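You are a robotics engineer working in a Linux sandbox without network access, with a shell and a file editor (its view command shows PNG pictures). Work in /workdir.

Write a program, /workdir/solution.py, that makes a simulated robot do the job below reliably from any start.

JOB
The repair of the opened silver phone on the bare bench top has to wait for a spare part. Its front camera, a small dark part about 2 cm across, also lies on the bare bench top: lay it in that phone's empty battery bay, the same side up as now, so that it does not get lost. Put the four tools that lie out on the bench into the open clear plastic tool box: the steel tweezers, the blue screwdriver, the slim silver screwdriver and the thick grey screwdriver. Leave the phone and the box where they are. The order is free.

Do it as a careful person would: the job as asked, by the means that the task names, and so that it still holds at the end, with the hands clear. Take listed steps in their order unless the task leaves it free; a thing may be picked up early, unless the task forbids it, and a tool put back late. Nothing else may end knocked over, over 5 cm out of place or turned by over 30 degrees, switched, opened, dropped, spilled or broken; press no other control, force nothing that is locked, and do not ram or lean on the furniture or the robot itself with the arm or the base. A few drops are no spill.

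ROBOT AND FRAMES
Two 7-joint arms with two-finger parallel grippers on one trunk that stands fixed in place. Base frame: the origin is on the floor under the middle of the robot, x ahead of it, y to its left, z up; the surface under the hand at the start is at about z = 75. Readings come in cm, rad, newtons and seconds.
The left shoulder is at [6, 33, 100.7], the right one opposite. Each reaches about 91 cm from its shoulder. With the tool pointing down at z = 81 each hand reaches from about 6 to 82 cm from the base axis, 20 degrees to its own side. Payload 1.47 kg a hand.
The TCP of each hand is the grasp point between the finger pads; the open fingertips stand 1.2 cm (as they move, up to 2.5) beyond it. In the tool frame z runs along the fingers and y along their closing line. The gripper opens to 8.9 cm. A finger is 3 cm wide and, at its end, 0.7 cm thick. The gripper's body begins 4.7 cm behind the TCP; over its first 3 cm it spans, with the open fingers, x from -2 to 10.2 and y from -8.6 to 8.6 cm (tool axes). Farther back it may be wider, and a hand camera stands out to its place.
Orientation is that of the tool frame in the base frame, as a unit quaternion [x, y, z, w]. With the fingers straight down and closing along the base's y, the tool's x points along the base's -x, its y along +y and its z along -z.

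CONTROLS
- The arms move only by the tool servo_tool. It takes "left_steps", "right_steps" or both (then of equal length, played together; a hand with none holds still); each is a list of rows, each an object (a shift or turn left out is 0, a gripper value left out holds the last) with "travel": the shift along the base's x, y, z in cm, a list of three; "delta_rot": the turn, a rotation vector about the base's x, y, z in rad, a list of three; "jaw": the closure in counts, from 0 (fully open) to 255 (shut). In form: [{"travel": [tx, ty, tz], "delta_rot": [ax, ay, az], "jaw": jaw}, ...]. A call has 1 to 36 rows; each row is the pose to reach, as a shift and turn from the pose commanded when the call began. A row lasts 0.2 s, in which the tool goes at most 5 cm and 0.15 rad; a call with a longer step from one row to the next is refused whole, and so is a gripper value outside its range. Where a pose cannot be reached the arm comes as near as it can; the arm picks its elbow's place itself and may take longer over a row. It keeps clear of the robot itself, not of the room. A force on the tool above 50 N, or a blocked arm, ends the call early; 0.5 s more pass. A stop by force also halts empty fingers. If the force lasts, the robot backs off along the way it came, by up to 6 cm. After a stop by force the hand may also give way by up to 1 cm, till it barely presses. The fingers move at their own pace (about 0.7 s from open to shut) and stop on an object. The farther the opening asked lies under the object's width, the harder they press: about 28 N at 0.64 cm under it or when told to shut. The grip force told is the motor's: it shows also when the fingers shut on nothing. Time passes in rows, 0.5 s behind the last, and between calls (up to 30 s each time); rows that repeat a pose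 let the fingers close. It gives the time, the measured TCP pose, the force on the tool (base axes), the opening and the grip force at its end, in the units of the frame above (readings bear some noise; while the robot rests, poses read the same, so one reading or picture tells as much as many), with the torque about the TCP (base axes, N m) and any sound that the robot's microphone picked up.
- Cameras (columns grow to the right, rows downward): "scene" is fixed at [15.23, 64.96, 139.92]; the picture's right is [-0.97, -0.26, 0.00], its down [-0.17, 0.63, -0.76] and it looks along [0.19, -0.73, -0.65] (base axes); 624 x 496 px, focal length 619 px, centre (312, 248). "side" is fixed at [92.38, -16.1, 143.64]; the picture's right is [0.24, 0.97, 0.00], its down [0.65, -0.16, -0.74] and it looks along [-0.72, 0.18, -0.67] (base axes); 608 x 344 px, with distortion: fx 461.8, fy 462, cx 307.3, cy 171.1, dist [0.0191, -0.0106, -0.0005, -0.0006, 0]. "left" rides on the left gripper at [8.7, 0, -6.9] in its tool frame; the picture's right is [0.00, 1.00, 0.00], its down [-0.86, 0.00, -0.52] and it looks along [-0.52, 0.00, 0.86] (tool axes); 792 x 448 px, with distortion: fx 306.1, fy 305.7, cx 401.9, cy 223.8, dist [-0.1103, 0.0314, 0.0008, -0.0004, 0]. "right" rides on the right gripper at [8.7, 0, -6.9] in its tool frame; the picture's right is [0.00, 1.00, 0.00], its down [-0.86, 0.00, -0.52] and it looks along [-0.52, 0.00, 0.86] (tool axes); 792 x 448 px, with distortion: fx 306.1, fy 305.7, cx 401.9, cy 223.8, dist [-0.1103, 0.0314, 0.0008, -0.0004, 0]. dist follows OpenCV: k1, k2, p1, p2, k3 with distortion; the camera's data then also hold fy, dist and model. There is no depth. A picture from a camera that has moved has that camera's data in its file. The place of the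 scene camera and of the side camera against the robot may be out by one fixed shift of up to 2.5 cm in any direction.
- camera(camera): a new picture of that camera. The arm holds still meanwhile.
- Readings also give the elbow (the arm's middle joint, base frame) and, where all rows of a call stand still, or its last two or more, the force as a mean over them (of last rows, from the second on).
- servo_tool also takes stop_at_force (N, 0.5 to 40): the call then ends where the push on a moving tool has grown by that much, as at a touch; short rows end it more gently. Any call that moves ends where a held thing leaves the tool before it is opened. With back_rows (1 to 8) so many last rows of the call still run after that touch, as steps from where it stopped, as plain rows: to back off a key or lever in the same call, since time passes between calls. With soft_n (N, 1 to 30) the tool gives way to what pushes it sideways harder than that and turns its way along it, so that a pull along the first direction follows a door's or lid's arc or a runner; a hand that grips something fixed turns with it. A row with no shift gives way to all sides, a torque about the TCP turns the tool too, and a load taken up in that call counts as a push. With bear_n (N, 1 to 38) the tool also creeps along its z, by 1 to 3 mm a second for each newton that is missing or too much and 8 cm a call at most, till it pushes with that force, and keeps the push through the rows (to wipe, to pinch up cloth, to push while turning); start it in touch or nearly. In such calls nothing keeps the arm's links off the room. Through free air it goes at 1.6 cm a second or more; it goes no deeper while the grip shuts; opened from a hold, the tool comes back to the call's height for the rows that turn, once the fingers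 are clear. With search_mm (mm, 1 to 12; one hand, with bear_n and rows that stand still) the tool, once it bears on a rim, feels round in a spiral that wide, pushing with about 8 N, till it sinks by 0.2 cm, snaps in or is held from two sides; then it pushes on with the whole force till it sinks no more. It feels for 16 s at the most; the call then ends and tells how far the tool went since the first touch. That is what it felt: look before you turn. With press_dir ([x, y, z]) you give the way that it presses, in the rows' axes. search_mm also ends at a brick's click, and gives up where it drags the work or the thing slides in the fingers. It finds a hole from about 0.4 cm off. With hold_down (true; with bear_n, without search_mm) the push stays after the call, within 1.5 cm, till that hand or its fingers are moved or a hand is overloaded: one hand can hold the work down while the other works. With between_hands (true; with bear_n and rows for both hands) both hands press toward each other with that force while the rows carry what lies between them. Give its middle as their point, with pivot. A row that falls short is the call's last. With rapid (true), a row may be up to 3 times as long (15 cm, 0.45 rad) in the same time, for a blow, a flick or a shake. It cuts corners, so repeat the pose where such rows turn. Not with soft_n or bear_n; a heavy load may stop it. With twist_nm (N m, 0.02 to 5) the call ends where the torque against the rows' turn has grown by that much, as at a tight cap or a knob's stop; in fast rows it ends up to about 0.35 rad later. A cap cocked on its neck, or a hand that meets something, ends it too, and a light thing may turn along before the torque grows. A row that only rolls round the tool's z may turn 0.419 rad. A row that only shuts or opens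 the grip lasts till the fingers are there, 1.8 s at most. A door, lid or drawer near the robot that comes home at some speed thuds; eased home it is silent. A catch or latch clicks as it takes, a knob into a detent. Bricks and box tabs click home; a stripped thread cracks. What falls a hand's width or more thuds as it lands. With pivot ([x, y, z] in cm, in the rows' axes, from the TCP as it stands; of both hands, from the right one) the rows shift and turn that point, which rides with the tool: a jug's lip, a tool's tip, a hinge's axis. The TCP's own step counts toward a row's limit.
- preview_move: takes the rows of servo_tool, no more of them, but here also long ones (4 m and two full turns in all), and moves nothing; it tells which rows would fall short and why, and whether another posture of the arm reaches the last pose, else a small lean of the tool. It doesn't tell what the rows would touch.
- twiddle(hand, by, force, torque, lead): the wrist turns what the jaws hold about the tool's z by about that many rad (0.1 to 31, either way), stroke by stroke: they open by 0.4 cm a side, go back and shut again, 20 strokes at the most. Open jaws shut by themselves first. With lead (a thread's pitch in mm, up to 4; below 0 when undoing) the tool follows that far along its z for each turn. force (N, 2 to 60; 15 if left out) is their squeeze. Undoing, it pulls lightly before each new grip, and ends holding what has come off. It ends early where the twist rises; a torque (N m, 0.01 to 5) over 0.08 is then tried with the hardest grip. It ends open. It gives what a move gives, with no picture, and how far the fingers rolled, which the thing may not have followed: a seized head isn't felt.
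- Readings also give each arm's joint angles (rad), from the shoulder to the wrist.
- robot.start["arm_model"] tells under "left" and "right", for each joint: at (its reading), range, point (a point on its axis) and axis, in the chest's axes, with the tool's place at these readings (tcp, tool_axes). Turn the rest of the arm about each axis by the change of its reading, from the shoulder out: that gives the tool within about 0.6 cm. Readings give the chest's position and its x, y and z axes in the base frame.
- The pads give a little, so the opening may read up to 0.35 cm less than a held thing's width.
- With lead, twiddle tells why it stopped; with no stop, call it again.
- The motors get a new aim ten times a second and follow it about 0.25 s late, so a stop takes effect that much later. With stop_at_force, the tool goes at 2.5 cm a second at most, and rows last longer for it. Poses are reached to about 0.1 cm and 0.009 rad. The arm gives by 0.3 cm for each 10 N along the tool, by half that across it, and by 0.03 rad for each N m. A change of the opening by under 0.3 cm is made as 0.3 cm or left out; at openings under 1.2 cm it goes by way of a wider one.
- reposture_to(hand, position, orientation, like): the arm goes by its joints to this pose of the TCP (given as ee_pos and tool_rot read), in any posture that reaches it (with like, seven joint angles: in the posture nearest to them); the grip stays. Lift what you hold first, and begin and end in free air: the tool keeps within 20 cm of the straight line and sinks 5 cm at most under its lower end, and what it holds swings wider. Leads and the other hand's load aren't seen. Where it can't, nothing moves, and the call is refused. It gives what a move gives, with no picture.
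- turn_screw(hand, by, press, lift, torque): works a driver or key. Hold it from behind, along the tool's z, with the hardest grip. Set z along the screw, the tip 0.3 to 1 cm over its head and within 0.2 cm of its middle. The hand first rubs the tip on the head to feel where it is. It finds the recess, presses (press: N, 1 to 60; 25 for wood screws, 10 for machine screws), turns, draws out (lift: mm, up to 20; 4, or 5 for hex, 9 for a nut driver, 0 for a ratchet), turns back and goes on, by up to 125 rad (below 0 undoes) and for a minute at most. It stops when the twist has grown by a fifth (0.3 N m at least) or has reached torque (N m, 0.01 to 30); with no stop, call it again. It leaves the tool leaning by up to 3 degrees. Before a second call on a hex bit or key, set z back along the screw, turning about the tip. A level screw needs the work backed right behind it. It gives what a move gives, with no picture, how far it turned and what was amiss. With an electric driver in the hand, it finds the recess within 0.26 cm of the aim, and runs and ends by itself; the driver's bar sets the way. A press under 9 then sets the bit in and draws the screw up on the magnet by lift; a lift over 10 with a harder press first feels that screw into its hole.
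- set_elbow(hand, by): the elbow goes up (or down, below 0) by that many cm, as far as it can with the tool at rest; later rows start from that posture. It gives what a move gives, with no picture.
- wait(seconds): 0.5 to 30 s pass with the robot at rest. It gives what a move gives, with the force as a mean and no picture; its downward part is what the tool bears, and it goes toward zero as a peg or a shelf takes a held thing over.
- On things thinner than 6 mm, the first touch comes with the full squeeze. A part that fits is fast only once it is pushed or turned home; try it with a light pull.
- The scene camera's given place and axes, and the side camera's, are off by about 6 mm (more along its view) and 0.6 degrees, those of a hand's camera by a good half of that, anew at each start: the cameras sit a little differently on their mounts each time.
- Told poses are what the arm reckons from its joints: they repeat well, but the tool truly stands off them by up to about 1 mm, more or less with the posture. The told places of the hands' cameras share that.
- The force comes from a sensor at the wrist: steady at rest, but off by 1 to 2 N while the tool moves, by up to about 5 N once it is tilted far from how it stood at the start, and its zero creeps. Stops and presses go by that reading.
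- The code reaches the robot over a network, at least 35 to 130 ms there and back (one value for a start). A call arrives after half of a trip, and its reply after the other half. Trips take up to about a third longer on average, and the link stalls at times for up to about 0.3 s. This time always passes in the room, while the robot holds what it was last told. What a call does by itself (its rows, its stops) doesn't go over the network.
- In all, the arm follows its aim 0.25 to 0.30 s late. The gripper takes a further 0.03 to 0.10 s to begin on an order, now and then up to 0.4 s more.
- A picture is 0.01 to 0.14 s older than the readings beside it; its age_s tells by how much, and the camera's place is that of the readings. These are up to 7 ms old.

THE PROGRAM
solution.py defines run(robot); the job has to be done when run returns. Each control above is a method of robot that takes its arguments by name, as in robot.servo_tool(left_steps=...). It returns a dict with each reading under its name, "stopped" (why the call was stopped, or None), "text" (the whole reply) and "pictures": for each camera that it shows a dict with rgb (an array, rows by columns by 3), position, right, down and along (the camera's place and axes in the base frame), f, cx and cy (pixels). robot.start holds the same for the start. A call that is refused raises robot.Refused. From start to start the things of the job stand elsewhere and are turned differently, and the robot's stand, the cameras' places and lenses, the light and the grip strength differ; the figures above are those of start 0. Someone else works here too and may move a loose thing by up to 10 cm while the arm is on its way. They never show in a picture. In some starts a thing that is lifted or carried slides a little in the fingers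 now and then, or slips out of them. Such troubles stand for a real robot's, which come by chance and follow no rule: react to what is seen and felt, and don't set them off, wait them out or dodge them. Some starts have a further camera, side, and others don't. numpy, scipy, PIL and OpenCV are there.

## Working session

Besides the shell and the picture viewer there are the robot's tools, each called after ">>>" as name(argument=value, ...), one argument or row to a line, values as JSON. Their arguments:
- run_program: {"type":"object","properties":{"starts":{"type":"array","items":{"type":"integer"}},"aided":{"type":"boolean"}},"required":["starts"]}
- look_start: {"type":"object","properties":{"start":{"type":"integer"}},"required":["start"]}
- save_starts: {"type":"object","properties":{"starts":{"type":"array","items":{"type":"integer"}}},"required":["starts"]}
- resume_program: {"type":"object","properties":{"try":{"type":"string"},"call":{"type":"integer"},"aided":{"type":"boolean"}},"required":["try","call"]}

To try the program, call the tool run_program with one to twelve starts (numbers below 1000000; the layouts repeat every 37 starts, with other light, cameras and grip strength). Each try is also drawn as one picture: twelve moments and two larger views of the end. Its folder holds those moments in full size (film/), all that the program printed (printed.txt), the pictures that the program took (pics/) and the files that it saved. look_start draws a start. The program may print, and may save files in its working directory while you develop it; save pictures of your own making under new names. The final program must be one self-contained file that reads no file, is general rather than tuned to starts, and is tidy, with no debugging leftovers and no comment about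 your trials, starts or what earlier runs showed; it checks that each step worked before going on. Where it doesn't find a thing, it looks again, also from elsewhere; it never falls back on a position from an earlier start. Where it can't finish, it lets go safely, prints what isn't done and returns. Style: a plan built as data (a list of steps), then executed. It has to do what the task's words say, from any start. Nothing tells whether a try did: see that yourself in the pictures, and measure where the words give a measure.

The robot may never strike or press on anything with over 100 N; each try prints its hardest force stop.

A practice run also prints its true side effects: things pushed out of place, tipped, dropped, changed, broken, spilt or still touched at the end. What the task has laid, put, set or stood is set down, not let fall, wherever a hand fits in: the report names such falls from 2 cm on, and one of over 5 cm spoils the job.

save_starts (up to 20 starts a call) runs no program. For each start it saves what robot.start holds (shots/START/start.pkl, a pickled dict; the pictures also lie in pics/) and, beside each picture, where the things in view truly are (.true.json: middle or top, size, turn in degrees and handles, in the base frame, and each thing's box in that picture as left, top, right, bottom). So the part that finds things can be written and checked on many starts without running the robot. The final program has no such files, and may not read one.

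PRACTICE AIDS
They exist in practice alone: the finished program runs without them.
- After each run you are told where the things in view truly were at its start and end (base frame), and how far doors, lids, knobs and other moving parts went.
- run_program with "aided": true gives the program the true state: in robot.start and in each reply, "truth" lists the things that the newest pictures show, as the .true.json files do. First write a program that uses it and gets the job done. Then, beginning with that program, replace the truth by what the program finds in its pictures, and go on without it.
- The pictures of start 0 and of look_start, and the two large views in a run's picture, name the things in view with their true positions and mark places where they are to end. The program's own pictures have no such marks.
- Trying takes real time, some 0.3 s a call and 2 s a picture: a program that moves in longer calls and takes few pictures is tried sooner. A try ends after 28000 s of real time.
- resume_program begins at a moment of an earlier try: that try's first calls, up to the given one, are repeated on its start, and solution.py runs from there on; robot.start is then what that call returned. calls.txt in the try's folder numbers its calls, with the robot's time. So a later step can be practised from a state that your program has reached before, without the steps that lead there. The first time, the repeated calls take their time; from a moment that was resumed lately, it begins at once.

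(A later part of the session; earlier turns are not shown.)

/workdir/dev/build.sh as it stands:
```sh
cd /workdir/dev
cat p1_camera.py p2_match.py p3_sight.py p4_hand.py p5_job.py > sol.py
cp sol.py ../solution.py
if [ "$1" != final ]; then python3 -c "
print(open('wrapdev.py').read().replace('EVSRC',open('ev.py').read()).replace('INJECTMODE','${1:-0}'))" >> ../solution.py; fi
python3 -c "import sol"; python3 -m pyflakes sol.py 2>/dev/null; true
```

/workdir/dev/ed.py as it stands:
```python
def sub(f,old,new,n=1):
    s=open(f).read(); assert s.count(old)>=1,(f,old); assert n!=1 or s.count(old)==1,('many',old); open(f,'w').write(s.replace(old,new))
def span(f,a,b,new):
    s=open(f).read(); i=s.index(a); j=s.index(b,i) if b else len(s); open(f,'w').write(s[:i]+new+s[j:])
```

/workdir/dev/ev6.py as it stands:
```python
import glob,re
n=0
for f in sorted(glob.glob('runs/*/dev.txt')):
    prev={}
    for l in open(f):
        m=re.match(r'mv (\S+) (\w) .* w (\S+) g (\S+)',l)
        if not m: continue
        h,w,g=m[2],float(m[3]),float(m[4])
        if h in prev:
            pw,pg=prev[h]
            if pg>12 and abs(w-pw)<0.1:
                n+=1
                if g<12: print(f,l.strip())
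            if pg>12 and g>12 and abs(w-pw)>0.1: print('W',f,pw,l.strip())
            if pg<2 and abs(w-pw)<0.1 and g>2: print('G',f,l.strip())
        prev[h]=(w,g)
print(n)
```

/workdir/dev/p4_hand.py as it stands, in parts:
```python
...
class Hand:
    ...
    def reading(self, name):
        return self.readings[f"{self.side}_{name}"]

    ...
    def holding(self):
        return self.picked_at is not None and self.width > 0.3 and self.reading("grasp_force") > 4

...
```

```bash
cd /workdir; sed -i 's/re.match(r.mv/re.search(r'"'"'mv/' dev/ev6.py; python3 dev/ev6.py | sed 's/ j \[[^]]*\]//' | cut -c1-150 | grep -v "^W" | tail -40;  python3 dev/ev6.py | sed 's/ j \[[^]]*\]//' | cut -c1-150 | grep "^W" | tail -20
```

```text
runs/018_start62/dev.txt mv 93.3 l [51.93, 13.93, 80.51] yaw 166 w 1.05 g 0.1 F [0.0, -0.3, -0.2]
G runs/018_start62/dev.txt mv 94.5 l [51.92, 13.89, 83.48] yaw 166 w 1.05 g 23.9 F [-0.2, -0.1, -0.6]
1597
W runs/016_start19/dev.txt 1.12 mv 404.7 r [41.2, -32.75, 81.59] yaw -139 w 0.0 g 17.1 F [-0.2, -0.7, 0.0] injected slip
W runs/016_start19/dev.txt 1.68 mv 521.5 r [40.25, -31.82, 81.66] yaw -143 w 0.0 g 17.5 F [0.1, -0.3, 0.3] injected slip
W runs/017_start0/dev.txt 1.04 mv 55.9 l [38.4, 25.67, 78.95] yaw 89 w 0.0 g 20.7 F [-0.1, -0.3, -0.1] injected slip
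W runs/017_start0/dev.txt 1.04 mv 303.8 r [34.08, -21.68, 81.66] yaw 174 w 0.0 g 22.1 F [0.2, 0.1, -0.1] injected slip
W runs/017_start0/dev.txt 1.27 mv 376.3 r [33.85, -20.79, 81.56] yaw 174 w 0.0 g 20.5 F [0.3, 0.3, -0.2] injected slip
W runs/017_start0/dev.txt 1.12 mv 487.6 r [35.11, -27.05, 81.57] yaw -118 w 0.0 g 22.9 F [0.2, 0.4, 0.3] injected slip
W runs/017_start0/dev.txt 1.68 mv 721.5 r [36.07, -20.77, 81.59] yaw -29 w 0.0 g 22.5 F [0.0, 0.3, 0.1] injected slip
W runs/017_start15/dev.txt 1.04 mv 55.8 l [39.35, 16.04, 79.05] yaw 89 w 0.0 g 20.8 F [0.1, -0.7, -0.2] injected slip
W runs/017_start15/dev.txt 1.04 mv 134.9 r [41.43, -26.38, 81.58] yaw -145 w 0.0 g 20.8 F [0.0, 0.2, -0.1] injected slip
W runs/017_start15/dev.txt 1.28 mv 203.9 r [34.99, -28.35, 81.57] yaw -151 w 0.0 g 20.2 F [0.3, 0.4, 0.1] injected slip
W runs/017_start15/dev.txt 1.12 mv 276.6 r [33.8, -29.76, 81.59] yaw -147 w 0.0 g 22.4 F [0.4, 0.5, 0.1] injected slip
W runs/017_start15/dev.txt 1.68 mv 347.8 r [34.42, -32.06, 81.63] yaw -147 w 0.0 g 22.8 F [0.3, 0.7, 0.3] injected slip
W runs/017_start20/dev.txt 1.05 mv 55.6 l [39.06, 22.33, 79.04] yaw 89 w 0.0 g 17.9 F [0.2, -0.2, -0.4] injected slip
W runs/017_start20/dev.txt 1.05 mv 153.9 r [39.41, -24.01, 81.58] yaw 155 w 0.0 g 19.1 F [0.1, 0.1, 0.0] injected slip
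W runs/017_start20/dev.txt 1.27 mv 354.9 r [36.32, -16.83, 81.62] yaw 166 w 0.0 g 18.2 F [0.5, -0.2, 0.2] injected slip
W runs/017_start20/dev.txt 1.68 mv 575.4 r [37.85, -21.21, 81.59] yaw 161 w 0.0 g 20.6 F [0.4, 0.0, -0.1] injected slip
W runs/017_start21/dev.txt 0.92 mv 57.7 l [39.53, 17.05, 79.02] yaw 89 w 0.0 g 20.0 F [0.4, 0.0, 0.0] injected slip
W runs/017_start21/dev.txt 1.04 mv 157.0 r [41.07, -33.47, 81.56] yaw -172 w 0.0 g 21.7 F [0.4, 0.0, 0.1] injected slip
W runs/017_start21/dev.txt 1.04 mv 341.0 r [38.97, -4.54, 78.2] yaw -167 w 0.0 g 22.4 F [0.2, 0.1, 0.1]  the held thing left the tool; t
W runs/017_start21/dev.txt 1.28 mv 419.7 r [42.86, -33.36, 81.62] yaw -173 w 0.0 g 20.0 F [0.2, 0.1, -0.1] injected slip
```

```bash
cd /workdir; python3 dev/ev6.py | sed 's/ j \[[^]]*\]//' | cut -c1-150 | grep "^W" | grep -v injected; ls runs | tr '\n' ' '; cd dev; python3 - <<'E'
from ed import *
sub('p4_hand.py','''        return self.picked_at is not None and self.width > 0.3 and self.reading("grasp_force") > 4''','''        """Whether the fingers were told to shut and something keeps them apart."""
        return self.picked_at is not None and self.width > 0.3''')
E
bash build.sh; grep -n "def holding" -A3 sol.py
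```

```text
W runs/010_start26/dev.txt 1.31 mv 1025.2 r [30.79, -28.97, 80.17] yaw 177 w 0.0 g 22.6 F [-0.6, -0.9, -0.4]  the force on the tool changed b
W runs/010_start9/dev.txt 1.05 mv 112.6 r [45.43, -3.6, 81.68] yaw -121 w 0.0 g 21.3 F [0.6, 0.2, 0.0]  the held thing left the tool; t
W runs/015_start10/dev.txt 1.04 mv 332.1 r [42.6, -0.89, 77.92] yaw 175 w 0.0 g 22.8 F [0.3, -0.2, 0.4]  the force on the tool changed b
W runs/016_start19/dev.txt 1.12 mv 114.8 l [38.98, 20.67, 78.31] yaw -1 w 0.0 g 16.9 F [0.1, 0.5, 0.0]  the held thing left the tool; t
W runs/017_start21/dev.txt 1.04 mv 341.0 r [38.97, -4.54, 78.2] yaw -167 w 0.0 g 22.4 F [0.2, 0.1, 0.1]  the held thing left the tool; t
003_start0 004_start0 004_start1 005_start0 006_start0 006_start7 007_start2 007_start5 007_start7 008_start1 008_start10 008_start11 008_start12 008_start13 008_start14 008_start15 008_start3 008_start4 008_start6 008_start8 008_start9 009_start12 010_start12 010_start2 010_start26 010_start9 011_start0 011_start10 011_start15 011_start16 012_start16 013_start18 013_start2 013_start26 013_start9 014_start18 014_start26 015_start0 015_start10 016_start0 016_start15 016_start19 017_start0 017_start15 017_start20 017_start21 018_start54 018_start59 018_start60 018_start61 018_start62 018_start63 636:    def holding(self):
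637-        """Whether the fingers were told to shut and something keeps them apart."""
638-        return self.picked_at is not None and self.width > 0.3
639-
```

>>> run_program(
  starts=[75,77,78,79,80,81,82,85,86,87,88,93],
  aided=true,
)

```text
start 75: the program ran to its end; ended at 258 s after 109 calls; force stops 0; side effects: none; picture: runs/019_start75/film.png
truly, at the start (base frame, cm): front camera middle [41.0, 14.0, 75.2], turned -90.0 degrees; silver housing battery bay top [46.6, 23.9, 75.1], turned -90.0 degrees; curved tweezers middle [41.9, 0.5, 75.1], turned -24.0 degrees; clear tool box top [36.2, -34.6, 75.2], turned -101.0 degrees; five-point screwdriver middle [41.2, -10.0, 75.6], turned -90.0 degrees; cross screwdriver middle [41.8, -5.0, 75.7], turned -91.0 degrees; three-point screwdriver middle [41.8, -15.0, 75.8], turned -90.0 degrees; tool box lid middle [46.3, -36.6, 76.2], turned to 188.0 degrees (shut 0.0, open 188.0); cotton wad middle [39.2, -29.6, 75.9]; brass-capped screwdriver swivel middle [36.4, -27.6, 75.8], turned to -0.2 degrees (shut 0.0, open 360.0); ring magnet middle [37.5, -33.6, 75.7], turned -102.0 degrees; tool box middle [36.1, -34.6, 76.2], turned -101.0 degrees; brass-capped screwdriver middle [34.3, -33.3, 75.7], turned 160.0 degrees; flat screwdriver swivel middle [34.5, -26.6, 75.9], turned to 0.0 degrees (shut 0.0, open 360.0); flat screwdriver middle [33.2, -31.8, 75.9], turned 165.0 degrees; rubber press block middle [35.3, -41.6, 75.6], turned -101.0 degrees
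truly, at the end (base frame, cm): front camera middle [44.6, 23.7, 75.3], turned -91.0 degrees; silver housing battery bay top [46.6, 23.9, 75.1], turned -90.0 degrees; curved tweezers middle [37.7, -35.7, 76.3], turned 77.0 degrees; clear tool box top [36.2, -34.7, 75.2], turned -101.0 degrees; five-point screwdriver middle [33.1, -33.7, 76.6], turned -20.0 degrees; cross screwdriver middle [38.6, -35.9, 76.8], turned -12.0 degrees; three-point screwdriver middle [35.6, -35.3, 77.0], turned -11.0 degrees; tweezer arm middle [37.2, -36.6, 76.7], turned to 3.2 degrees (shut 0.0, open 3.0); tool box lid middle [46.2, -36.6, 76.1], turned to 188.0 degrees (shut 0.0, open 188.0); cross screwdriver swivel middle [37.4, -41.5, 76.9], turned to -0.0 degrees (shut 0.0, open 360.0); three-point screwdriver swivel middle [34.6, -40.7, 76.9], turned to -0.4 degrees (shut 0.0, open 360.0); ring magnet middle [37.4, -33.7, 75.7], turned -102.0 degrees; tool box middle [36.0, -34.6, 76.2], turned -101.0 degrees; cotton wad middle [39.1, -29.7, 75.8]; brass-capped screwdriver middle [34.0, -33.3, 75.7], turned 158.0 degrees; rubber press block middle [35.3, -41.7, 75.6], turned -101.0 degrees
truly, parts that move: tool box lid turns from 0 (shut) to 188 (open) degrees: 188 at the start, 188 to 188 on the way, 188 at the end; brass-capped screwdriver swivel turns from 0 (shut) to 360 (open) degrees: -0.2 at the start, -5.1 to 32.1 on the way, 32.1 at the end; flat screwdriver swivel turns from 0 (shut) to 360 (open) degrees: 0 at the start, -6.5 to 0 on the way, -6.5 at the end; tweezer arm turns from 0 (shut) to 3 (open) degrees: 3.2 at the start, -0 to 3.2 on the way, 3.2 at the end; cross screwdriver swivel turns from 0 (shut) to 360 (open) degrees: 0.1 at the start, -0.3 to 1.8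 on the way, -0 at the end; five-point screwdriver swivel turns from 0 (shut) to 360 (open) degrees: 0.1 at the start, -21.7 to 24.3 on the way, 24.3 at the end; three-point screwdriver swivel turns from 0 (shut) to 360 (open) degrees: -0 at the start, -0.4 to 1.2 on the way, -0.4 at the end; fan dial turns from 0 (shut) to 120 (open) degrees: 0 at the start, 0 to 0 on the way, 0 at the end
0 lines []

start 77: the program ran to its end; ended at 271 s after 109 calls; force stops 0; side effects: none; picture: runs/019_start77/film.png
truly, at the start (base frame, cm): front camera middle [39.2, 13.5, 75.2], turned 107.0 degrees; silver housing battery bay top [46.6, 23.9, 75.1], turned -90.0 degrees; curved tweezers middle [47.5, 9.9, 75.1], turned -155.0 degrees; clear tool box top [37.4, -29.3, 75.2], turned 108.0 degrees; five-point screwdriver middle [41.2, -10.0, 75.6], turned -90.0 degrees; cross screwdriver middle [41.8, -5.0, 75.7], turned -91.0 degrees; three-point screwdriver middle [41.8, -15.0, 75.8], turned -90.0 degrees; fan rotor middle [59.7, 30.9, 115.6], turned to -0.2 degrees (shut 0.0, open 360.0); fan dial middle [56.6, 38.1, 95.1], turned to 0.0 degrees (shut 0.0, open 120.0); tweezer arm middle [48.5, 10.0, 75.5], turned to 3.2 degrees (shut 0.0, open 3.0); tilting fan head middle [59.7, 33.9, 115.7], turned to -0.0 degrees (shut 0.0, open 30.0); speaker module middle [42.0, 21.0, 75.3], turned -90.0 degrees; logic board middle [47.9, 22.1, 75.3], turned -90.0 degrees; opened phone middle [47.0, 23.0, 75.3], turned -90.0 degrees; rear camera middle [53.1, 20.9, 75.3], turned -90.0 degrees; three-point screwdriver swivel middle [36.2, -15.0, 75.9], turned to -0.0 degrees (shut 0.0, open 360.0)
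truly, at the end (base frame, cm): front camera middle [45.4, 24.1, 75.3], turned 89.0 degrees; silver housing battery bay top [46.6, 23.9, 75.1], turned -90.0 degrees; curved tweezers middle [35.5, -28.8, 76.3], turned -72.0 degrees; clear tool box top [37.3, -29.2, 75.2], turned 109.0 degrees; five-point screwdriver middle [39.9, -28.4, 76.6], turned -173.0 degrees; cross screwdriver middle [34.4, -29.1, 76.8], turned -162.0 degrees; three-point screwdriver middle [37.2, -28.5, 77.0], turned -161.0 degrees; flat screwdriver swivel middle [42.8, -35.3, 75.9], turned to -0.1 degrees (shut 0.0, open 360.0); brass-capped screwdriver swivel middle [40.7, -35.4, 75.8], turned to -2.1 degrees (shut 0.0, open 360.0); flat screwdriver middle [41.4, -30.1, 75.9], turned 15.0 degrees; cotton wad middle [37.3, -35.0, 75.8]; brass-capped screwdriver middle [39.6, -29.4, 75.7], turned 11.0 degrees; ring magnet middle [36.7, -30.7, 75.7], turned 108.0 degrees; tweezer arm middle [35.5, -27.8, 76.7], turned to 3.2 degrees (shut 0.0, open 3.0); tool box middle [37.4, -29.2, 76.2], turned 109.0 degrees; three-point screwdriver swivel middle [35.4, -23.2, 76.9], turned to -0.3 degrees (shut 0.0, open 360.0)
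truly, parts that move: fan rotor turns from 0 (shut) to 360 (open) degrees: -0.2 at the start, -0.2 to -0.2 on the way, -0.2 at the end; fan dial turns from 0 (shut) to 120 (open) degrees: 0 at the start, 0 to 0 on the way, 0 at the end; tweezer arm turns from 0 (shut) to 3 (open) degrees: 3.2 at the start, 0 to 3.2 on the way, 3.2 at the end; tilting fan head turns from 0 (shut) to 30 (open) degrees: -0 at the start, -0 to -0 on the way, -0 at the end; three-point screwdriver swivel turns from 0 (shut) to 360 (open) degrees: -0 at the start, -0.5 to -0 on the way, -0.3 at the end; five-point screwdriver swivel turns from 0 (shut) to 360 (open) degrees: 0.1 at the start, -2.9 to 64.2 on the way, 64.2 at the end; cross screwdriver swivel turns from 0 (shut) to 360 (open) degrees: 0.1 at the start, -0.1 to 0.9 on the way, -0 at the end; flat screwdriver swivel turns from 0 (shut) to 360 (open) degrees: 0 at the start, -0.4 to 0 on the way, -0.1 at the end
0 lines []

start 78: the program ran to its end; ended at 292 s after 118 calls; force stops 0; side effects: none; picture: runs/019_start78/film.png
truly, at the start (base frame, cm): front camera middle [36.4, 15.7, 75.2], turned 70.0 degrees; silver housing battery bay top [41.6, 23.9, 75.1], turned -90.0 degrees; curved tweezers middle [35.8, 6.1, 75.1], turned 83.0 degrees; clear tool box top [32.4, -32.2, 75.2], turned 87.0 degrees; five-point screwdriver middle [36.2, -10.0, 75.6], turned -90.0 degrees; cross screwdriver middle [36.8, -5.0, 75.7], turned -91.0 degrees; three-point screwdriver middle [36.8, -15.0, 75.8], turned -90.0 degrees; fan rotor middle [54.7, 30.9, 115.6], turned to -0.2 degrees (shut 0.0, open 360.0); rear camera middle [48.1, 20.9, 75.3], turned -90.0 degrees; logic board middle [42.9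, 22.1, 75.3], turned -90.0 degrees; tweezer arm middle [35.4, 5.2, 75.5], turned to 3.2 degrees (shut 0.0, open 3.0); fan dial middle [51.6, 38.1, 95.1], turned to 0.0 degrees (shut 0.0, open 120.0); speaker module middle [37.0, 21.0, 75.3], turned -90.0 degrees; opened phone middle [42.0, 23.0, 75.3], turned -90.0 degrees; tilting fan head middle [54.7, 33.9, 115.7], turned to -0.0 degrees (shut 0.0, open 30.0); speaker module middle [64.9, 10.6, 80.0], turned -85.0 degrees
truly, at the end (base frame, cm): front camera middle [40.4, 24.1, 75.3], turned 89.0 degrees; silver housing battery bay top [41.6, 23.9, 75.1], turned -90.0 degrees; curved tweezers middle [30.3, -31.3, 76.3], turned -91.0 degrees; clear tool box top [32.2, -32.1, 75.2], turned 88.0 degrees; five-point screwdriver middle [35.3, -32.1, 76.6], turned 170.0 degrees; cross screwdriver middle [29.4, -31.2, 76.8], turned 179.0 degrees; three-point screwdriver middle [32.3, -31.6, 77.0], turned 178.0 degrees; flat screwdriver middle [35.9, -34.4, 75.9], turned -8.0 degrees; flat screwdriver swivel middle [35.2, -39.7, 75.9], turned to 10.8 degrees (shut 0.0, open 360.0); brass-capped screwdriver middle [34.5, -33.2, 75.7], turned -12.0 degrees; brass-capped screwdriver swivel middle [33.2, -39.1, 75.8], turned to 21.3 degrees (shut 0.0, open 360.0); tool box middle [32.3, -32.1, 76.2], turned 88.0 degrees; tweezer arm middle [30.6, -30.4, 76.7], turned to 3.2 degrees (shut 0.0, open 3.0); five-point screwdriver swivel middle [36.2, -25.7, 76.1], turned to 43.0 degrees (shut 0.0, open 360.0); ring magnet middle [31.1, -33.3, 75.7], turned 87.0 degrees; cotton wad middle [30.1, -37.5, 75.8]
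truly, parts that move: fan rotor turns from 0 (shut) to 360 (open) degrees: -0.2 at the start, -0.2 to -0.2 on the way, -0.2 at the end; tweezer arm turns from 0 (shut) to 3 (open) degrees: 3.2 at the start, -0 to 3.2 on the way, 3.2 at the end; fan dial turns from 0 (shut) to 120 (open) degrees: 0 at the start, 0 to 0 on the way, 0 at the end; tilting fan head turns from 0 (shut) to 30 (open) degrees: -0 at the start, -0 to -0 on the way, -0 at the end; three-point screwdriver swivel turns from 0 (shut) to 360 (open) degrees: -0 at the start, -0.1 to 0.7 on the way, 0 at the end; five-point screwdriver swivel turns from 0 (shut) to 360 (open) degrees: 0.1 at the start, -20.5 to 43 on the way, 43 at the end; cross screwdriver swivel turns from 0 (shut) to 360 (open) degrees: 0.1 at the start, -13.4 to 0.1 on the way, -7.5 at the end; flat screwdriver swivel turns from 0 (shut) to 360 (open) degrees: 0 at the start, 0 to 10.8 on the way, 10.8 at the end
2 lines []

start 79: the program ran to its end; ended at 312 s after 128 calls; force stops 0; side effects: none; picture: runs/019_start79/film.png
truly, at the start (base frame, cm): front camera middle [49.9, 18.8, 75.2], turned 72.0 degrees; silver housing battery bay top [56.6, 28.9, 75.1], turned -90.0 degrees; curved tweezers middle [58.1, 19.1, 75.1], turned 22.0 degrees; clear tool box top [48.4, -27.0, 75.2], turned 123.0 degrees; five-point screwdriver middle [51.2, -5.0, 75.6], turned -90.0 degrees; cross screwdriver middle [51.8, 0.0, 75.7], turned -91.0 degrees; three-point screwdriver middle [51.8, -10.0, 75.8], turned -90.0 degrees; speaker module middle [52.0, 26.0, 75.3], turned -90.0 degrees; tweezer arm middle [57.1, 19.0, 75.5], turned to 3.2 degrees (shut 0.0, open 3.0); logic board middle [57.9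, 27.1, 75.3], turned -90.0 degrees; opened phone middle [57.0, 28.0, 75.3], turned -90.0 degrees; rear camera middle [63.1, 25.9, 75.3], turned -90.0 degrees; fan dial middle [66.6, 43.1, 95.1], turned to 0.0 degrees (shut 0.0, open 120.0); fan rotor middle [69.7, 35.9, 115.6], turned to -0.2 degrees (shut 0.0, open 360.0); rubber press block middle [44.1, -21.4, 75.6], turned 123.0 degrees; cross screwdriver swivel middle [46.1, 0.1, 75.8], turned to 0.1 degrees (shut 0.0, open 360.0)
truly, at the end (base frame, cm): front camera middle [55.4, 29.2, 75.3], turned 89.0 degrees; silver housing battery bay top [56.6, 28.9, 75.1], turned -90.0 degrees; curved tweezers middle [46.6, -27.3, 76.3], turned -59.0 degrees; clear tool box top [48.3, -27.0, 75.2], turned 124.0 degrees; five-point screwdriver middle [51.1, -25.6, 76.6], turned -153.0 degrees; cross screwdriver middle [45.6, -27.7, 76.8], turned -146.0 degrees; three-point screwdriver middle [48.2, -26.4, 77.0], turned -146.0 degrees; tool box lid middle [39.8, -32.7, 76.1], turned to 188.0 degrees (shut 0.0, open 188.0); cotton wad middle [49.8, -32.6, 75.8]; tweezer arm middle [46.4, -26.3, 76.7], turned to 3.2 degrees (shut 0.0, open 3.0); ring magnet middle [48.1, -28.6, 75.7], turned 123.0 degrees; cross screwdriver swivel middle [42.5, -22.9, 76.9], turned to 0.0 degrees (shut 0.0, open 360.0); tool box middle [48.4, -26.9, 76.2], turned 124.0 degrees; brass-capped screwdriver swivel middle [53.2, -32.0, 75.8], turned to 34.2 degrees (shut 0.0, open 360.0); brass-capped screwdriver middle [50.8, -26.5, 75.7], turned 23.0 degrees; three-point screwdriver swivel middle [45.1, -21.7, 76.9], turned to 0.3 degrees (shut 0.0, open 360.0)
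truly, parts that move: tweezer arm turns from 0 (shut) to 3 (open) degrees: 3.2 at the start, -0 to 3.2 on the way, 3.2 at the end; fan dial turns from 0 (shut) to 120 (open) degrees: 0 at the start, 0 to 0 on the way, 0 at the end; fan rotor turns from 0 (shut) to 360 (open) degrees: -0.2 at the start, -0.2 to -0.2 on the way, -0.2 at the end; cross screwdriver swivel turns from 0 (shut) to 360 (open) degrees: 0.1 at the start, -0.3 to 0.6 on the way, 0 at the end; three-point screwdriver swivel turns from 0 (shut) to 360 (open) degrees: -0 at the start, -0.1 to 0.3 on the way, 0.3 at the end; five-point screwdriver swivel turns from 0 (shut) to 360 (open) degrees: 0.1 at the start, -0.3 to 56.4 on the way, 56.4 at the end; tool box lid turns from 0 (shut) to 188 (open) degrees: 188 at the start, 188 to 188 on the way, 188 at the end; brass-capped screwdriver swivel turns from 0 (shut) to 360 (open) degrees: -0.1 at the start, -0.1 to 34.2 on the way, 34.2 at the end
0 lines []

start 80: the program ran to its end; ended at 255 s after 109 calls; force stops 0; side effects: none; picture: runs/019_start80/film.png
truly, at the start (base frame, cm): front camera middle [40.6, 16.1, 75.2], turned 79.0 degrees; silver housing battery bay top [46.6, 23.9, 75.1], turned -90.0 degrees; curved tweezers middle [39.6, 1.2, 75.1], turned -9.0 degrees; clear tool box top [37.6, -34.1, 75.2], turned -110.0 degrees; five-point screwdriver middle [41.2, -10.0, 75.6], turned -90.0 degrees; cross screwdriver middle [41.8, -5.0, 75.7], turned -91.0 degrees; three-point screwdriver middle [41.8, -15.0, 75.8], turned -90.0 degrees; fan rotor middle [59.7, 30.9, 115.6], turned to -0.2 degrees (shut 0.0, open 360.0); three-point screwdriver swivel middle [36.2, -15.0, 75.9], turned to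 -0.0 degrees (shut 0.0, open 360.0); flat screwdriver swivel middle [37.2, -26.0, 75.9], turned to 0.0 degrees (shut 0.0, open 360.0); brass-capped screwdriver swivel middle [38.8, -27.2, 75.8], turned to -0.2 degrees (shut 0.0, open 360.0); tilting fan head middle [59.7, 33.9, 115.7], turned to -0.0 degrees (shut 0.0, open 30.0); cotton wad middle [41.3, -29.6, 75.9]; five-point screwdriver swivel middle [34.7, -10.0, 75.9], turned to 0.1 degrees (shut 0.0, open 360.0); fan dial middle [56.6, 38.1, 95.1], turned to 0.0 degrees (shut 0.0, open 120.0); flat screwdriver middle [35.0, -30.9, 75.9], turned 156.0 degrees
truly, at the end (base frame, cm): front camera middle [45.3, 24.2, 75.3], turned 89.0 degrees; silver housing battery bay top [46.6, 23.9, 75.1], turned -90.0 degrees; curved tweezers middle [39.5, -35.4, 76.3], turned 71.0 degrees; clear tool box top [37.8, -34.3, 75.2], turned -109.0 degrees; five-point screwdriver middle [35.3, -33.0, 76.6], turned -28.0 degrees; cross screwdriver middle [40.2, -35.9, 76.8], turned -19.0 degrees; three-point screwdriver middle [37.2, -34.7, 77.0], turned -19.0 degrees; tweezer arm middle [38.9, -36.1, 76.7], turned to 3.2 degrees (shut 0.0, open 3.0); cross screwdriver swivel middle [38.3, -41.3, 76.9], turned to 0.7 degrees (shut 0.0, open 360.0); three-point screwdriver swivel middle [35.4, -39.9, 76.9], turned to 5.3 degrees (shut 0.0, open 360.0); tool box lid middle [47.5, -37.6, 76.1], turned to 188.0 degrees (shut 0.0, open 188.0); ring magnet middle [39.1, -33.5, 75.7], turned -109.0 degrees; tool box middle [37.7, -34.2, 76.2], turned -109.0 degrees; cotton wad middle [41.4, -29.7, 75.8]; brass-capped screwdriver middle [36.1, -32.7, 75.7], turned 153.0 degrees; rubber press block middle [36.0, -41.1, 75.6], turned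 -109.0 degrees
truly, parts that move: fan rotor turns from 0 (shut) to 360 (open) degrees: -0.2 at the start, -0.2 to -0.2 on the way, -0.2 at the end; three-point screwdriver swivel turns from 0 (shut) to 360 (open) degrees: -0 at the start, -0 to 5.9 on the way, 5.3 at the end; flat screwdriver swivel turns from 0 (shut) to 360 (open) degrees: 0 at the start, -0.4 to 0 on the way, -0.1 at the end; brass-capped screwdriver swivel turns from 0 (shut) to 360 (open) degrees: -0.2 at the start, -6 to 1 on the way, -6 at the end; tilting fan head turns from 0 (shut) to 30 (open) degrees: -0 at the start, -0 to -0 on the way, -0 at the end; five-point screwdriver swivel turns from 0 (shut) to 360 (open) degrees: 0.1 at the start, -0.2 to 72 on the way, 72 at the end; fan dial turns from 0 (shut) to 120 (open) degrees: 0 at the start, 0 to 0 on the way, 0 at the end; cross screwdriver swivel turns from 0 (shut) to 360 (open) degrees: 0.1 at the start, 0 to 2.8 on the way, 0.7 at the end
0 lines []

start 81: the program ran to its end; ended at 269 s after 109 calls; force stops 0; side effects: none; picture: runs/019_start81/film.png
truly, at the start (base frame, cm): front camera middle [41.0, 19.0, 75.2], turned -90.0 degrees; silver housing battery bay top [46.6, 28.9, 75.1], turned -90.0 degrees; curved tweezers middle [51.6, 13.3, 75.1], turned -125.0 degrees; clear tool box top [51.0, -29.0, 75.2], turned 105.0 degrees; five-point screwdriver middle [41.2, -5.0, 75.6], turned -90.0 degrees; cross screwdriver middle [41.8, 0.0, 75.7], turned -91.0 degrees; three-point screwdriver middle [41.8, -10.0, 75.8], turned -90.0 degrees; fan rotor middle [59.7, 35.9, 115.6], turned to -0.2 degrees (shut 0.0, open 360.0); tilting fan head middle [59.7, 38.9, 115.7], turned to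 -0.0 degrees (shut 0.0, open 30.0); three-point screwdriver swivel middle [36.3, -10.0, 75.9], turned to -0.0 degrees (shut 0.0, open 360.0); rubber press block middle [48.7, -22.3, 75.6], turned 105.0 degrees; fan dial middle [56.6, 43.1, 95.1], turned to 0.0 degrees (shut 0.0, open 120.0); five-point screwdriver swivel middle [34.7, -5.0, 75.9], turned to 0.1 degrees (shut 0.0, open 360.0); cross screwdriver swivel middle [36.1, 0.1, 75.8], turned to 0.1 degrees (shut 0.0, open 360.0); tool box middle [51.1, -29.0, 76.2], turned 105.0 degrees; logic board middle [47.9, 27.1, 75.3], turned -90.0 degrees
truly, at the end (base frame, cm): front camera middle [44.6, 28.6, 75.3], turned -91.0 degrees; silver housing battery bay top [46.6, 28.9, 75.1], turned -90.0 degrees; curved tweezers middle [49.1, -28.5, 76.3], turned -75.0 degrees; clear tool box top [51.0, -29.0, 75.2], turned 105.0 degrees; five-point screwdriver middle [53.8, -28.4, 75.8], turned -172.0 degrees; cross screwdriver middle [48.3, -28.7, 76.8], turned -165.0 degrees; three-point screwdriver middle [51.1, -28.1, 77.0], turned -165.0 degrees; tool box lid middle [41.1, -31.6, 76.1], turned to 188.0 degrees (shut 0.0, open 188.0); cotton wad middle [50.6, -34.7, 75.8]; tweezer arm middle [49.2, -27.5, 76.7], turned to 3.2 degrees (shut 0.0, open 3.0); ring magnet middle [50.3, -30.4, 75.7], turned 104.0 degrees; tool box middle [51.1, -28.9, 76.2], turned 105.0 degrees; cross screwdriver swivel middle [46.8, -23.2, 76.9], turned to 0.1 degrees (shut 0.0, open 360.0); brass-capped screwdriver swivel middle [54.3, -35.2, 75.8], turned to -0.1 degrees (shut 0.0, open 360.0); brass-capped screwdriver middle [52.8, -29.4, 75.7], turned 14.0 degrees; three-point screwdriver swivel middle [49.6, -22.7, 76.9],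 turned to -0.4 degrees (shut 0.0, open 360.0)
truly, parts that move: fan rotor turns from 0 (shut) to 360 (open) degrees: -0.2 at the start, -0.2 to -0.2 on the way, -0.2 at the end; tilting fan head turns from 0 (shut) to 30 (open) degrees: -0 at the start, -0 to -0 on the way, -0 at the end; three-point screwdriver swivel turns from 0 (shut) to 360 (open) degrees: -0 at the start, -0.4 to 1 on the way, -0.4 at the end; fan dial turns from 0 (shut) to 120 (open) degrees: 0 at the start, 0 to 0 on the way, 0 at the end; five-point screwdriver swivel turns from 0 (shut) to 360 (open) degrees: 0.1 at the start, 0.1 to 42.6 on the way, 42.5 at the end; cross screwdriver swivel turns from 0 (shut) to 360 (open) degrees: 0.1 at the start, -0.8 to 0.1 on the way, 0.1 at the end; tool box lid turns from 0 (shut) to 188 (open) degrees: 188 at the start, 188 to 188 on the way, 188 at the end; brass-capped screwdriver swivel turns from 0 (shut) to 360 (open) degrees: -0.1 at the start, -0.2 to 0.5 on the way, -0.1 at the end
0 lines []

start 82: the program ran to its end; ended at 260 s after 109 calls; force stops 0; side effects: none; picture: runs/019_start82/film.png
truly, at the start (base frame, cm): front camera middle [42.8, 13.6, 75.2], turned 89.0 degrees; silver housing battery bay top [46.6, 23.9, 75.1], turned -90.0 degrees; curved tweezers middle [53.2, 3.0, 75.1], turned 49.0 degrees; clear tool box top [42.3, -35.4, 75.2], turned -81.0 degrees; five-point screwdriver middle [41.2, -10.0, 75.6], turned -90.0 degrees; cross screwdriver middle [41.8, -5.0, 75.7], turned -91.0 degrees; three-point screwdriver middle [41.8, -15.0, 75.8], turned -90.0 degrees; fan rotor middle [59.7, 30.9, 115.6], turned to -0.2 degrees (shut 0.0, open 360.0); flat screwdriver swivel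 middle [38.0, -28.5, 75.9], turned to 0.0 degrees (shut 0.0, open 360.0); brass-capped screwdriver swivel middle [40.0, -28.8, 75.8], turned to -0.2 degrees (shut 0.0, open 360.0); tilting fan head middle [59.7, 33.9, 115.7], turned to -0.0 degrees (shut 0.0, open 30.0); cotton wad middle [43.3, -29.7, 75.9]; flat screwdriver middle [38.5, -33.8, 75.9], turned -174.0 degrees; three-point screwdriver swivel middle [36.2, -15.0, 75.9], turned to -0.0 degrees (shut 0.0, open 360.0); brass-capped screwdriver middle [40.1, -34.8, 75.7], turned -180.0 degrees; ring magnet middle [43.1, -34.1, 75.7], turned -82.0 degrees
truly, at the end (base frame, cm): front camera middle [45.4, 24.2, 75.3], turned 89.0 degrees; silver housing battery bay top [46.6, 23.9, 75.1], turned -90.0 degrees; curved tweezers middle [44.4, -35.5, 76.3], turned 98.0 degrees; clear tool box top [42.4, -35.4, 75.2], turned -81.0 degrees; five-point screwdriver middle [39.5, -35.9, 76.6], turned 1.0 degrees; cross screwdriver middle [45.3, -35.6, 76.8], turned 8.0 degrees; three-point screwdriver middle [42.1, -35.9, 77.0], turned 9.0 degrees; tweezer arm middle [44.3, -36.5, 76.7], turned to 3.2 degrees (shut 0.0, open 3.0); three-point screwdriver swivel middle [43.0, -41.3, 76.9], turned to -0.2 degrees (shut 0.0, open 360.0); cross screwdriver swivel middle [46.1, -41.3, 76.9], turned to 23.1 degrees (shut 0.0, open 360.0); tool box middle [42.2, -35.4, 76.2], turned -81.0 degrees; ring magnet middle [43.2, -34.1, 75.7], turned -81.0 degrees; brass-capped screwdriver middle [40.1, -34.8, 75.7], turned -179.0 degrees; flat screwdriver middle [38.4, -33.9, 75.9], turned -175.0 degrees; five-point screwdriver swivel middle [39.6, -42.4, 76.1], turned to 64.9 degrees (shut 0.0, open 360.0); cotton wad middle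 [43.4, -29.7, 75.8]
truly, parts that move: fan rotor turns from 0 (shut) to 360 (open) degrees: -0.2 at the start, -0.2 to -0.2 on the way, -0.2 at the end; flat screwdriver swivel turns from 0 (shut) to 360 (open) degrees: 0 at the start, -0.1 to 0 on the way, -0.1 at the end; brass-capped screwdriver swivel turns from 0 (shut) to 360 (open) degrees: -0.2 at the start, -0.4 to 0.6 on the way, -0.4 at the end; tilting fan head turns from 0 (shut) to 30 (open) degrees: -0 at the start, -0 to -0 on the way, -0 at the end; three-point screwdriver swivel turns from 0 (shut) to 360 (open) degrees: -0 at the start, -0.2 to -0 on the way, -0.2 at the end; fan dial turns from 0 (shut) to 120 (open) degrees: 0 at the start, 0 to 0 on the way, 0 at the end; tool box lid turns from 0 (shut) to 188 (open) degrees: 188 at the start, 188 to 188 on the way, 188 at the end; cross screwdriver swivel turns from 0 (shut) to 360 (open) degrees: 0.1 at the start, 0 to 23.1 on the way, 23.1 at the end
0 lines []

start 85: the program ran to its end; ended at 306 s after 122 calls; force stops 0; side effects: none; picture: runs/019_start85/film.png
truly, at the start (base frame, cm): front camera middle [38.5, 8.2, 75.2], turned 113.0 degrees; silver housing battery bay top [41.6, 18.9, 75.1], turned -90.0 degrees; curved tweezers middle [29.0, 8.5, 75.1], turned 111.0 degrees; clear tool box top [39.2, -39.2, 75.2], turned 34.0 degrees; five-point screwdriver middle [36.2, -15.0, 75.6], turned -90.0 degrees; cross screwdriver middle [36.8, -10.0, 75.7], turned -91.0 degrees; three-point screwdriver middle [36.8, -20.0, 75.8], turned -90.0 degrees; fan rotor middle [54.7, 25.9, 115.6], turned to -0.2 degrees (shut 0.0, open 360.0); tilting fan head middle [54.7, 28.9, 115.7], turned to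 -0.0 degrees (shut 0.0, open 30.0); fan dial middle [51.6, 33.1, 95.1], turned to 0.0 degrees (shut 0.0, open 120.0); tweezer arm middle [29.1, 7.5, 75.5], turned to 3.2 degrees (shut 0.0, open 3.0); speaker module middle [37.0, 16.0, 75.3], turned -90.0 degrees; logic board middle [42.9, 17.1, 75.3], turned -90.0 degrees; tool box lid middle [33.5, -30.7, 76.2], turned to 188.0 degrees (shut 0.0, open 188.0); rubber press block middle [44.8, -34.9, 75.6], turned 34.0 degrees; opened phone middle [42.0, 18.0, 75.3], turned -90.0 degrees
truly, at the end (base frame, cm): front camera middle [40.4, 19.1, 75.3], turned 89.0 degrees; silver housing battery bay top [41.6, 18.9, 75.1], turned -90.0 degrees; curved tweezers middle [38.0, -37.1, 76.3], turned -144.0 degrees; clear tool box top [39.1, -39.0, 75.2], turned 34.0 degrees; five-point screwdriver middle [40.6, -41.4, 76.6], turned 115.0 degrees; cross screwdriver middle [38.1, -34.8, 76.0], turned 96.0 degrees; three-point screwdriver middle [40.3, -38.4, 77.0], turned 125.0 degrees; three-point screwdriver swivel middle [44.9, -35.2, 76.9], turned to -0.1 degrees (shut 0.0, open 360.0); tweezer arm middle [38.9, -36.8, 76.7], turned to 3.2 degrees (shut 0.0, open 3.0); cross screwdriver swivel middle [42.8, -31.7, 76.9], turned to -5.6 degrees (shut 0.0, open 360.0); five-point screwdriver swivel middle [46.5, -38.6, 76.1], turned to 71.5 degrees (shut 0.0, open 360.0); rubber press block middle [44.7, -34.6, 75.6], turned 34.0 degrees; tool box middle [39.2, -39.1, 76.2], turned 34.0 degrees; ring magnet middle [37.6, -38.8, 75.7], turned 33.0 degrees; brass-capped screwdriver middle [39.6, -41.3, 75.7], turned -63.0 degrees; flat screwdriver middle [39.4, -43.2, 75.9], turned -60.0 degrees
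truly, parts that move: fan rotor turns from 0 (shut) to 360 (open) degrees: -0.2 at the start, -0.2 to -0.2 on the way, -0.2 at the end; tilting fan head turns from 0 (shut) to 30 (open) degrees: -0 at the start, -0 to -0 on the way, -0 at the end; fan dial turns from 0 (shut) to 120 (open) degrees: 0 at the start, 0 to 0 on the way, 0 at the end; tweezer arm turns from 0 (shut) to 3 (open) degrees: 3.2 at the start, -0 to 3.2 on the way, 3.2 at the end; tool box lid turns from 0 (shut) to 188 (open) degrees: 188 at the start, 188 to 188 on the way, 188 at the end; three-point screwdriver swivel turns from 0 (shut) to 360 (open) degrees: -0 at the start, -0.7 to 1 on the way, -0.1 at the end; warming plate switch turns from -12 (shut) to 12 (open) degrees: -12 at the start, -12 to -12 on the way, -12 at the end; five-point screwdriver swivel turns from 0 (shut) to 360 (open) degrees: 0.1 at the start, -0.2 to 71.5 on the way, 71.5 at the end
1 lines []

start 86: the program ran to its end; ended at 317 s after 138 calls; force stops 0; side effects: none; picture: runs/019_start86/film.png
truly, at the start (base frame, cm): front camera middle [41.0, 14.0, 75.2], turned -90.0 degrees; silver housing battery bay top [46.6, 23.9, 75.1], turned -90.0 degrees; curved tweezers middle [40.8, 0.7, 75.1], turned -177.0 degrees; clear tool box top [49.1, -26.0, 75.2], turned 90.0 degrees; five-point screwdriver middle [41.2, -10.0, 75.6], turned -90.0 degrees; cross screwdriver middle [41.8, -5.0, 75.7], turned -91.0 degrees; three-point screwdriver middle [41.8, -15.0, 75.8], turned -90.0 degrees; fan dial middle [56.6, 38.1, 95.1], turned to 0.0 degrees (shut 0.0, open 120.0); logic board middle [47.9, 22.1, 75.3], turned -90.0 degrees; opened phone middle [47.0, 23.0, 75.3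], turned -90.0 degrees; speaker module middle [42.0, 21.0, 75.3], turned -90.0 degrees; rear camera middle [53.1, 20.9, 75.3], turned -90.0 degrees; fan rotor middle [59.7, 30.9, 115.6], turned to -0.2 degrees (shut 0.0, open 360.0); tilting fan head middle [59.7, 33.9, 115.7], turned to -0.0 degrees (shut 0.0, open 30.0); table fan middle [60.1, 37.4, 93.5], turned -90.0 degrees; tweezer arm middle [41.8, 0.5, 75.5], turned to 3.2 degrees (shut 0.0, open 3.0)
truly, at the end (base frame, cm): front camera middle [44.5, 23.7, 75.3], turned -90.0 degrees; silver housing battery bay top [46.6, 23.9, 75.1], turned -90.0 degrees; curved tweezers middle [47.9, -25.2, 76.3], turned -93.0 degrees; clear tool box top [49.3, -25.9, 75.2], turned 90.0 degrees; five-point screwdriver middle [52.2, -25.8, 75.8], turned 172.0 degrees; cross screwdriver middle [46.8, -25.3, 76.8], turned 179.0 degrees; three-point screwdriver middle [49.9, -25.5, 77.0], turned 179.0 degrees; cotton wad middle [47.3, -31.4, 75.8]; brass-capped screwdriver swivel middle [50.9, -32.8, 75.8], turned to -4.3 degrees (shut 0.0, open 360.0); tool box lid middle [39.0, -25.9, 76.1], turned to 188.0 degrees (shut 0.0, open 188.0); flat screwdriver swivel middle [52.5, -33.4, 75.9], turned to -0.0 degrees (shut 0.0, open 360.0); ring magnet middle [48.2, -27.1, 75.7], turned 89.0 degrees; tweezer arm middle [48.2, -24.2, 76.7], turned to 3.2 degrees (shut 0.0, open 3.0); brass-capped screwdriver middle [50.9, -26.8, 75.7], turned 0.0 degrees; tool box middle [49.4, -25.9, 76.2], turned 90.0 degrees; flat screwdriver middle [53.2, -28.1, 75.9], turned -7.0 degrees
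truly, parts that move: fan dial turns from 0 (shut) to 120 (open) degrees: 0 at the start, 0 to 0 on the way, 0 at the end; fan rotor turns from 0 (shut) to 360 (open) degrees: -0.2 at the start, -0.2 to -0.2 on the way, -0.2 at the end; tilting fan head turns from 0 (shut) to 30 (open) degrees: -0 at the start, -0 to -0 on the way, -0 at the end; tweezer arm turns from 0 (shut) to 3 (open) degrees: 3.2 at the start, -0 to 3.2 on the way, 3.2 at the end; three-point screwdriver swivel turns from 0 (shut) to 360 (open) degrees: -0 at the start, -2.5 to 7.9 on the way, -0.8 at the end; tool box lid turns from 0 (shut) to 188 (open) degrees: 188 at the start, 188 to 188 on the way, 188 at the end; five-point screwdriver swivel turns from 0 (shut) to 360 (open) degrees: 0.1 at the start, 0.1 to 70.3 on the way, 70.3 at the end; cross screwdriver swivel turns from 0 (shut) to 360 (open) degrees: 0.1 at the start, -0 to 1.9 on the way, -0 at the end
2 lines []

start 87: the program ran to its end; ended at 261 s after 109 calls; force stops 0; side effects: none; picture: runs/019_start87/film.png
truly, at the start (base frame, cm): front camera middle [36.0, 19.0, 75.2], turned -90.0 degrees; silver housing battery bay top [41.6, 28.9, 75.1], turned -90.0 degrees; curved tweezers middle [43.3, 10.0, 75.1], turned -82.0 degrees; clear tool box top [40.7, -30.3, 75.2], turned 69.0 degrees; five-point screwdriver middle [36.2, -5.0, 75.6], turned -90.0 degrees; cross screwdriver middle [36.8, 0.0, 75.7], turned -91.0 degrees; three-point screwdriver middle [36.8, -10.0, 75.8], turned -90.0 degrees; fan rotor middle [54.7, 35.9, 115.6], turned to -0.2 degrees (shut 0.0, open 360.0); tilting fan head middle [54.7, 38.9, 115.7], turned to -0.0 degrees (shut 0.0, open 30.0); fan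 dial middle [51.6, 43.1, 95.1], turned to 0.0 degrees (shut 0.0, open 120.0); three-point screwdriver swivel middle [31.3, -10.0, 75.9], turned to -0.0 degrees (shut 0.0, open 360.0); logic board middle [42.9, 27.1, 75.3], turned -90.0 degrees; tweezer arm middle [43.5, 10.9, 75.5], turned to 3.2 degrees (shut 0.0, open 3.0); speaker module middle [37.0, 26.0, 75.3], turned -90.0 degrees; rear camera middle [48.1, 25.9, 75.3], turned -90.0 degrees; opened phone middle [42.0, 28.0, 75.3], turned -90.0 degrees
truly, at the end (base frame, cm): front camera middle [39.8, 28.7, 75.3], turned -91.0 degrees; silver housing battery bay top [41.6, 28.9, 75.1], turned -90.0 degrees; curved tweezers middle [39.4, -28.7, 76.3], turned -111.0 degrees; clear tool box top [40.7, -30.3, 75.2], turned 70.0 degrees; five-point screwdriver middle [43.5, -31.1, 75.8], turned 166.0 degrees; cross screwdriver middle [38.7, -28.1, 76.8], turned 160.0 degrees; three-point screwdriver middle [41.3, -29.6, 77.0], turned 160.0 degrees; flat screwdriver middle [43.6, -33.7, 75.9], turned -28.0 degrees; flat screwdriver swivel middle [41.1, -38.4, 75.9], turned to -0.0 degrees (shut 0.0, open 360.0); brass-capped screwdriver swivel middle [39.9, -37.3, 75.8], turned to -3.3 degrees (shut 0.0, open 360.0); brass-capped screwdriver middle [42.0, -31.6, 75.7], turned -20.0 degrees; cotton wad middle [37.0, -34.7, 75.8]; tweezer arm middle [40.0, -27.9, 76.7], turned to 3.2 degrees (shut 0.0, open 3.0); ring magnet middle [39.3, -31.0, 75.7], turned 69.0 degrees; tool box middle [40.8, -30.3, 76.2], turned 70.0 degrees; three-point screwdriver swivel middle [43.2, -24.3, 76.9], turned to -0.5 degrees (shut 0.0, open 360.0)
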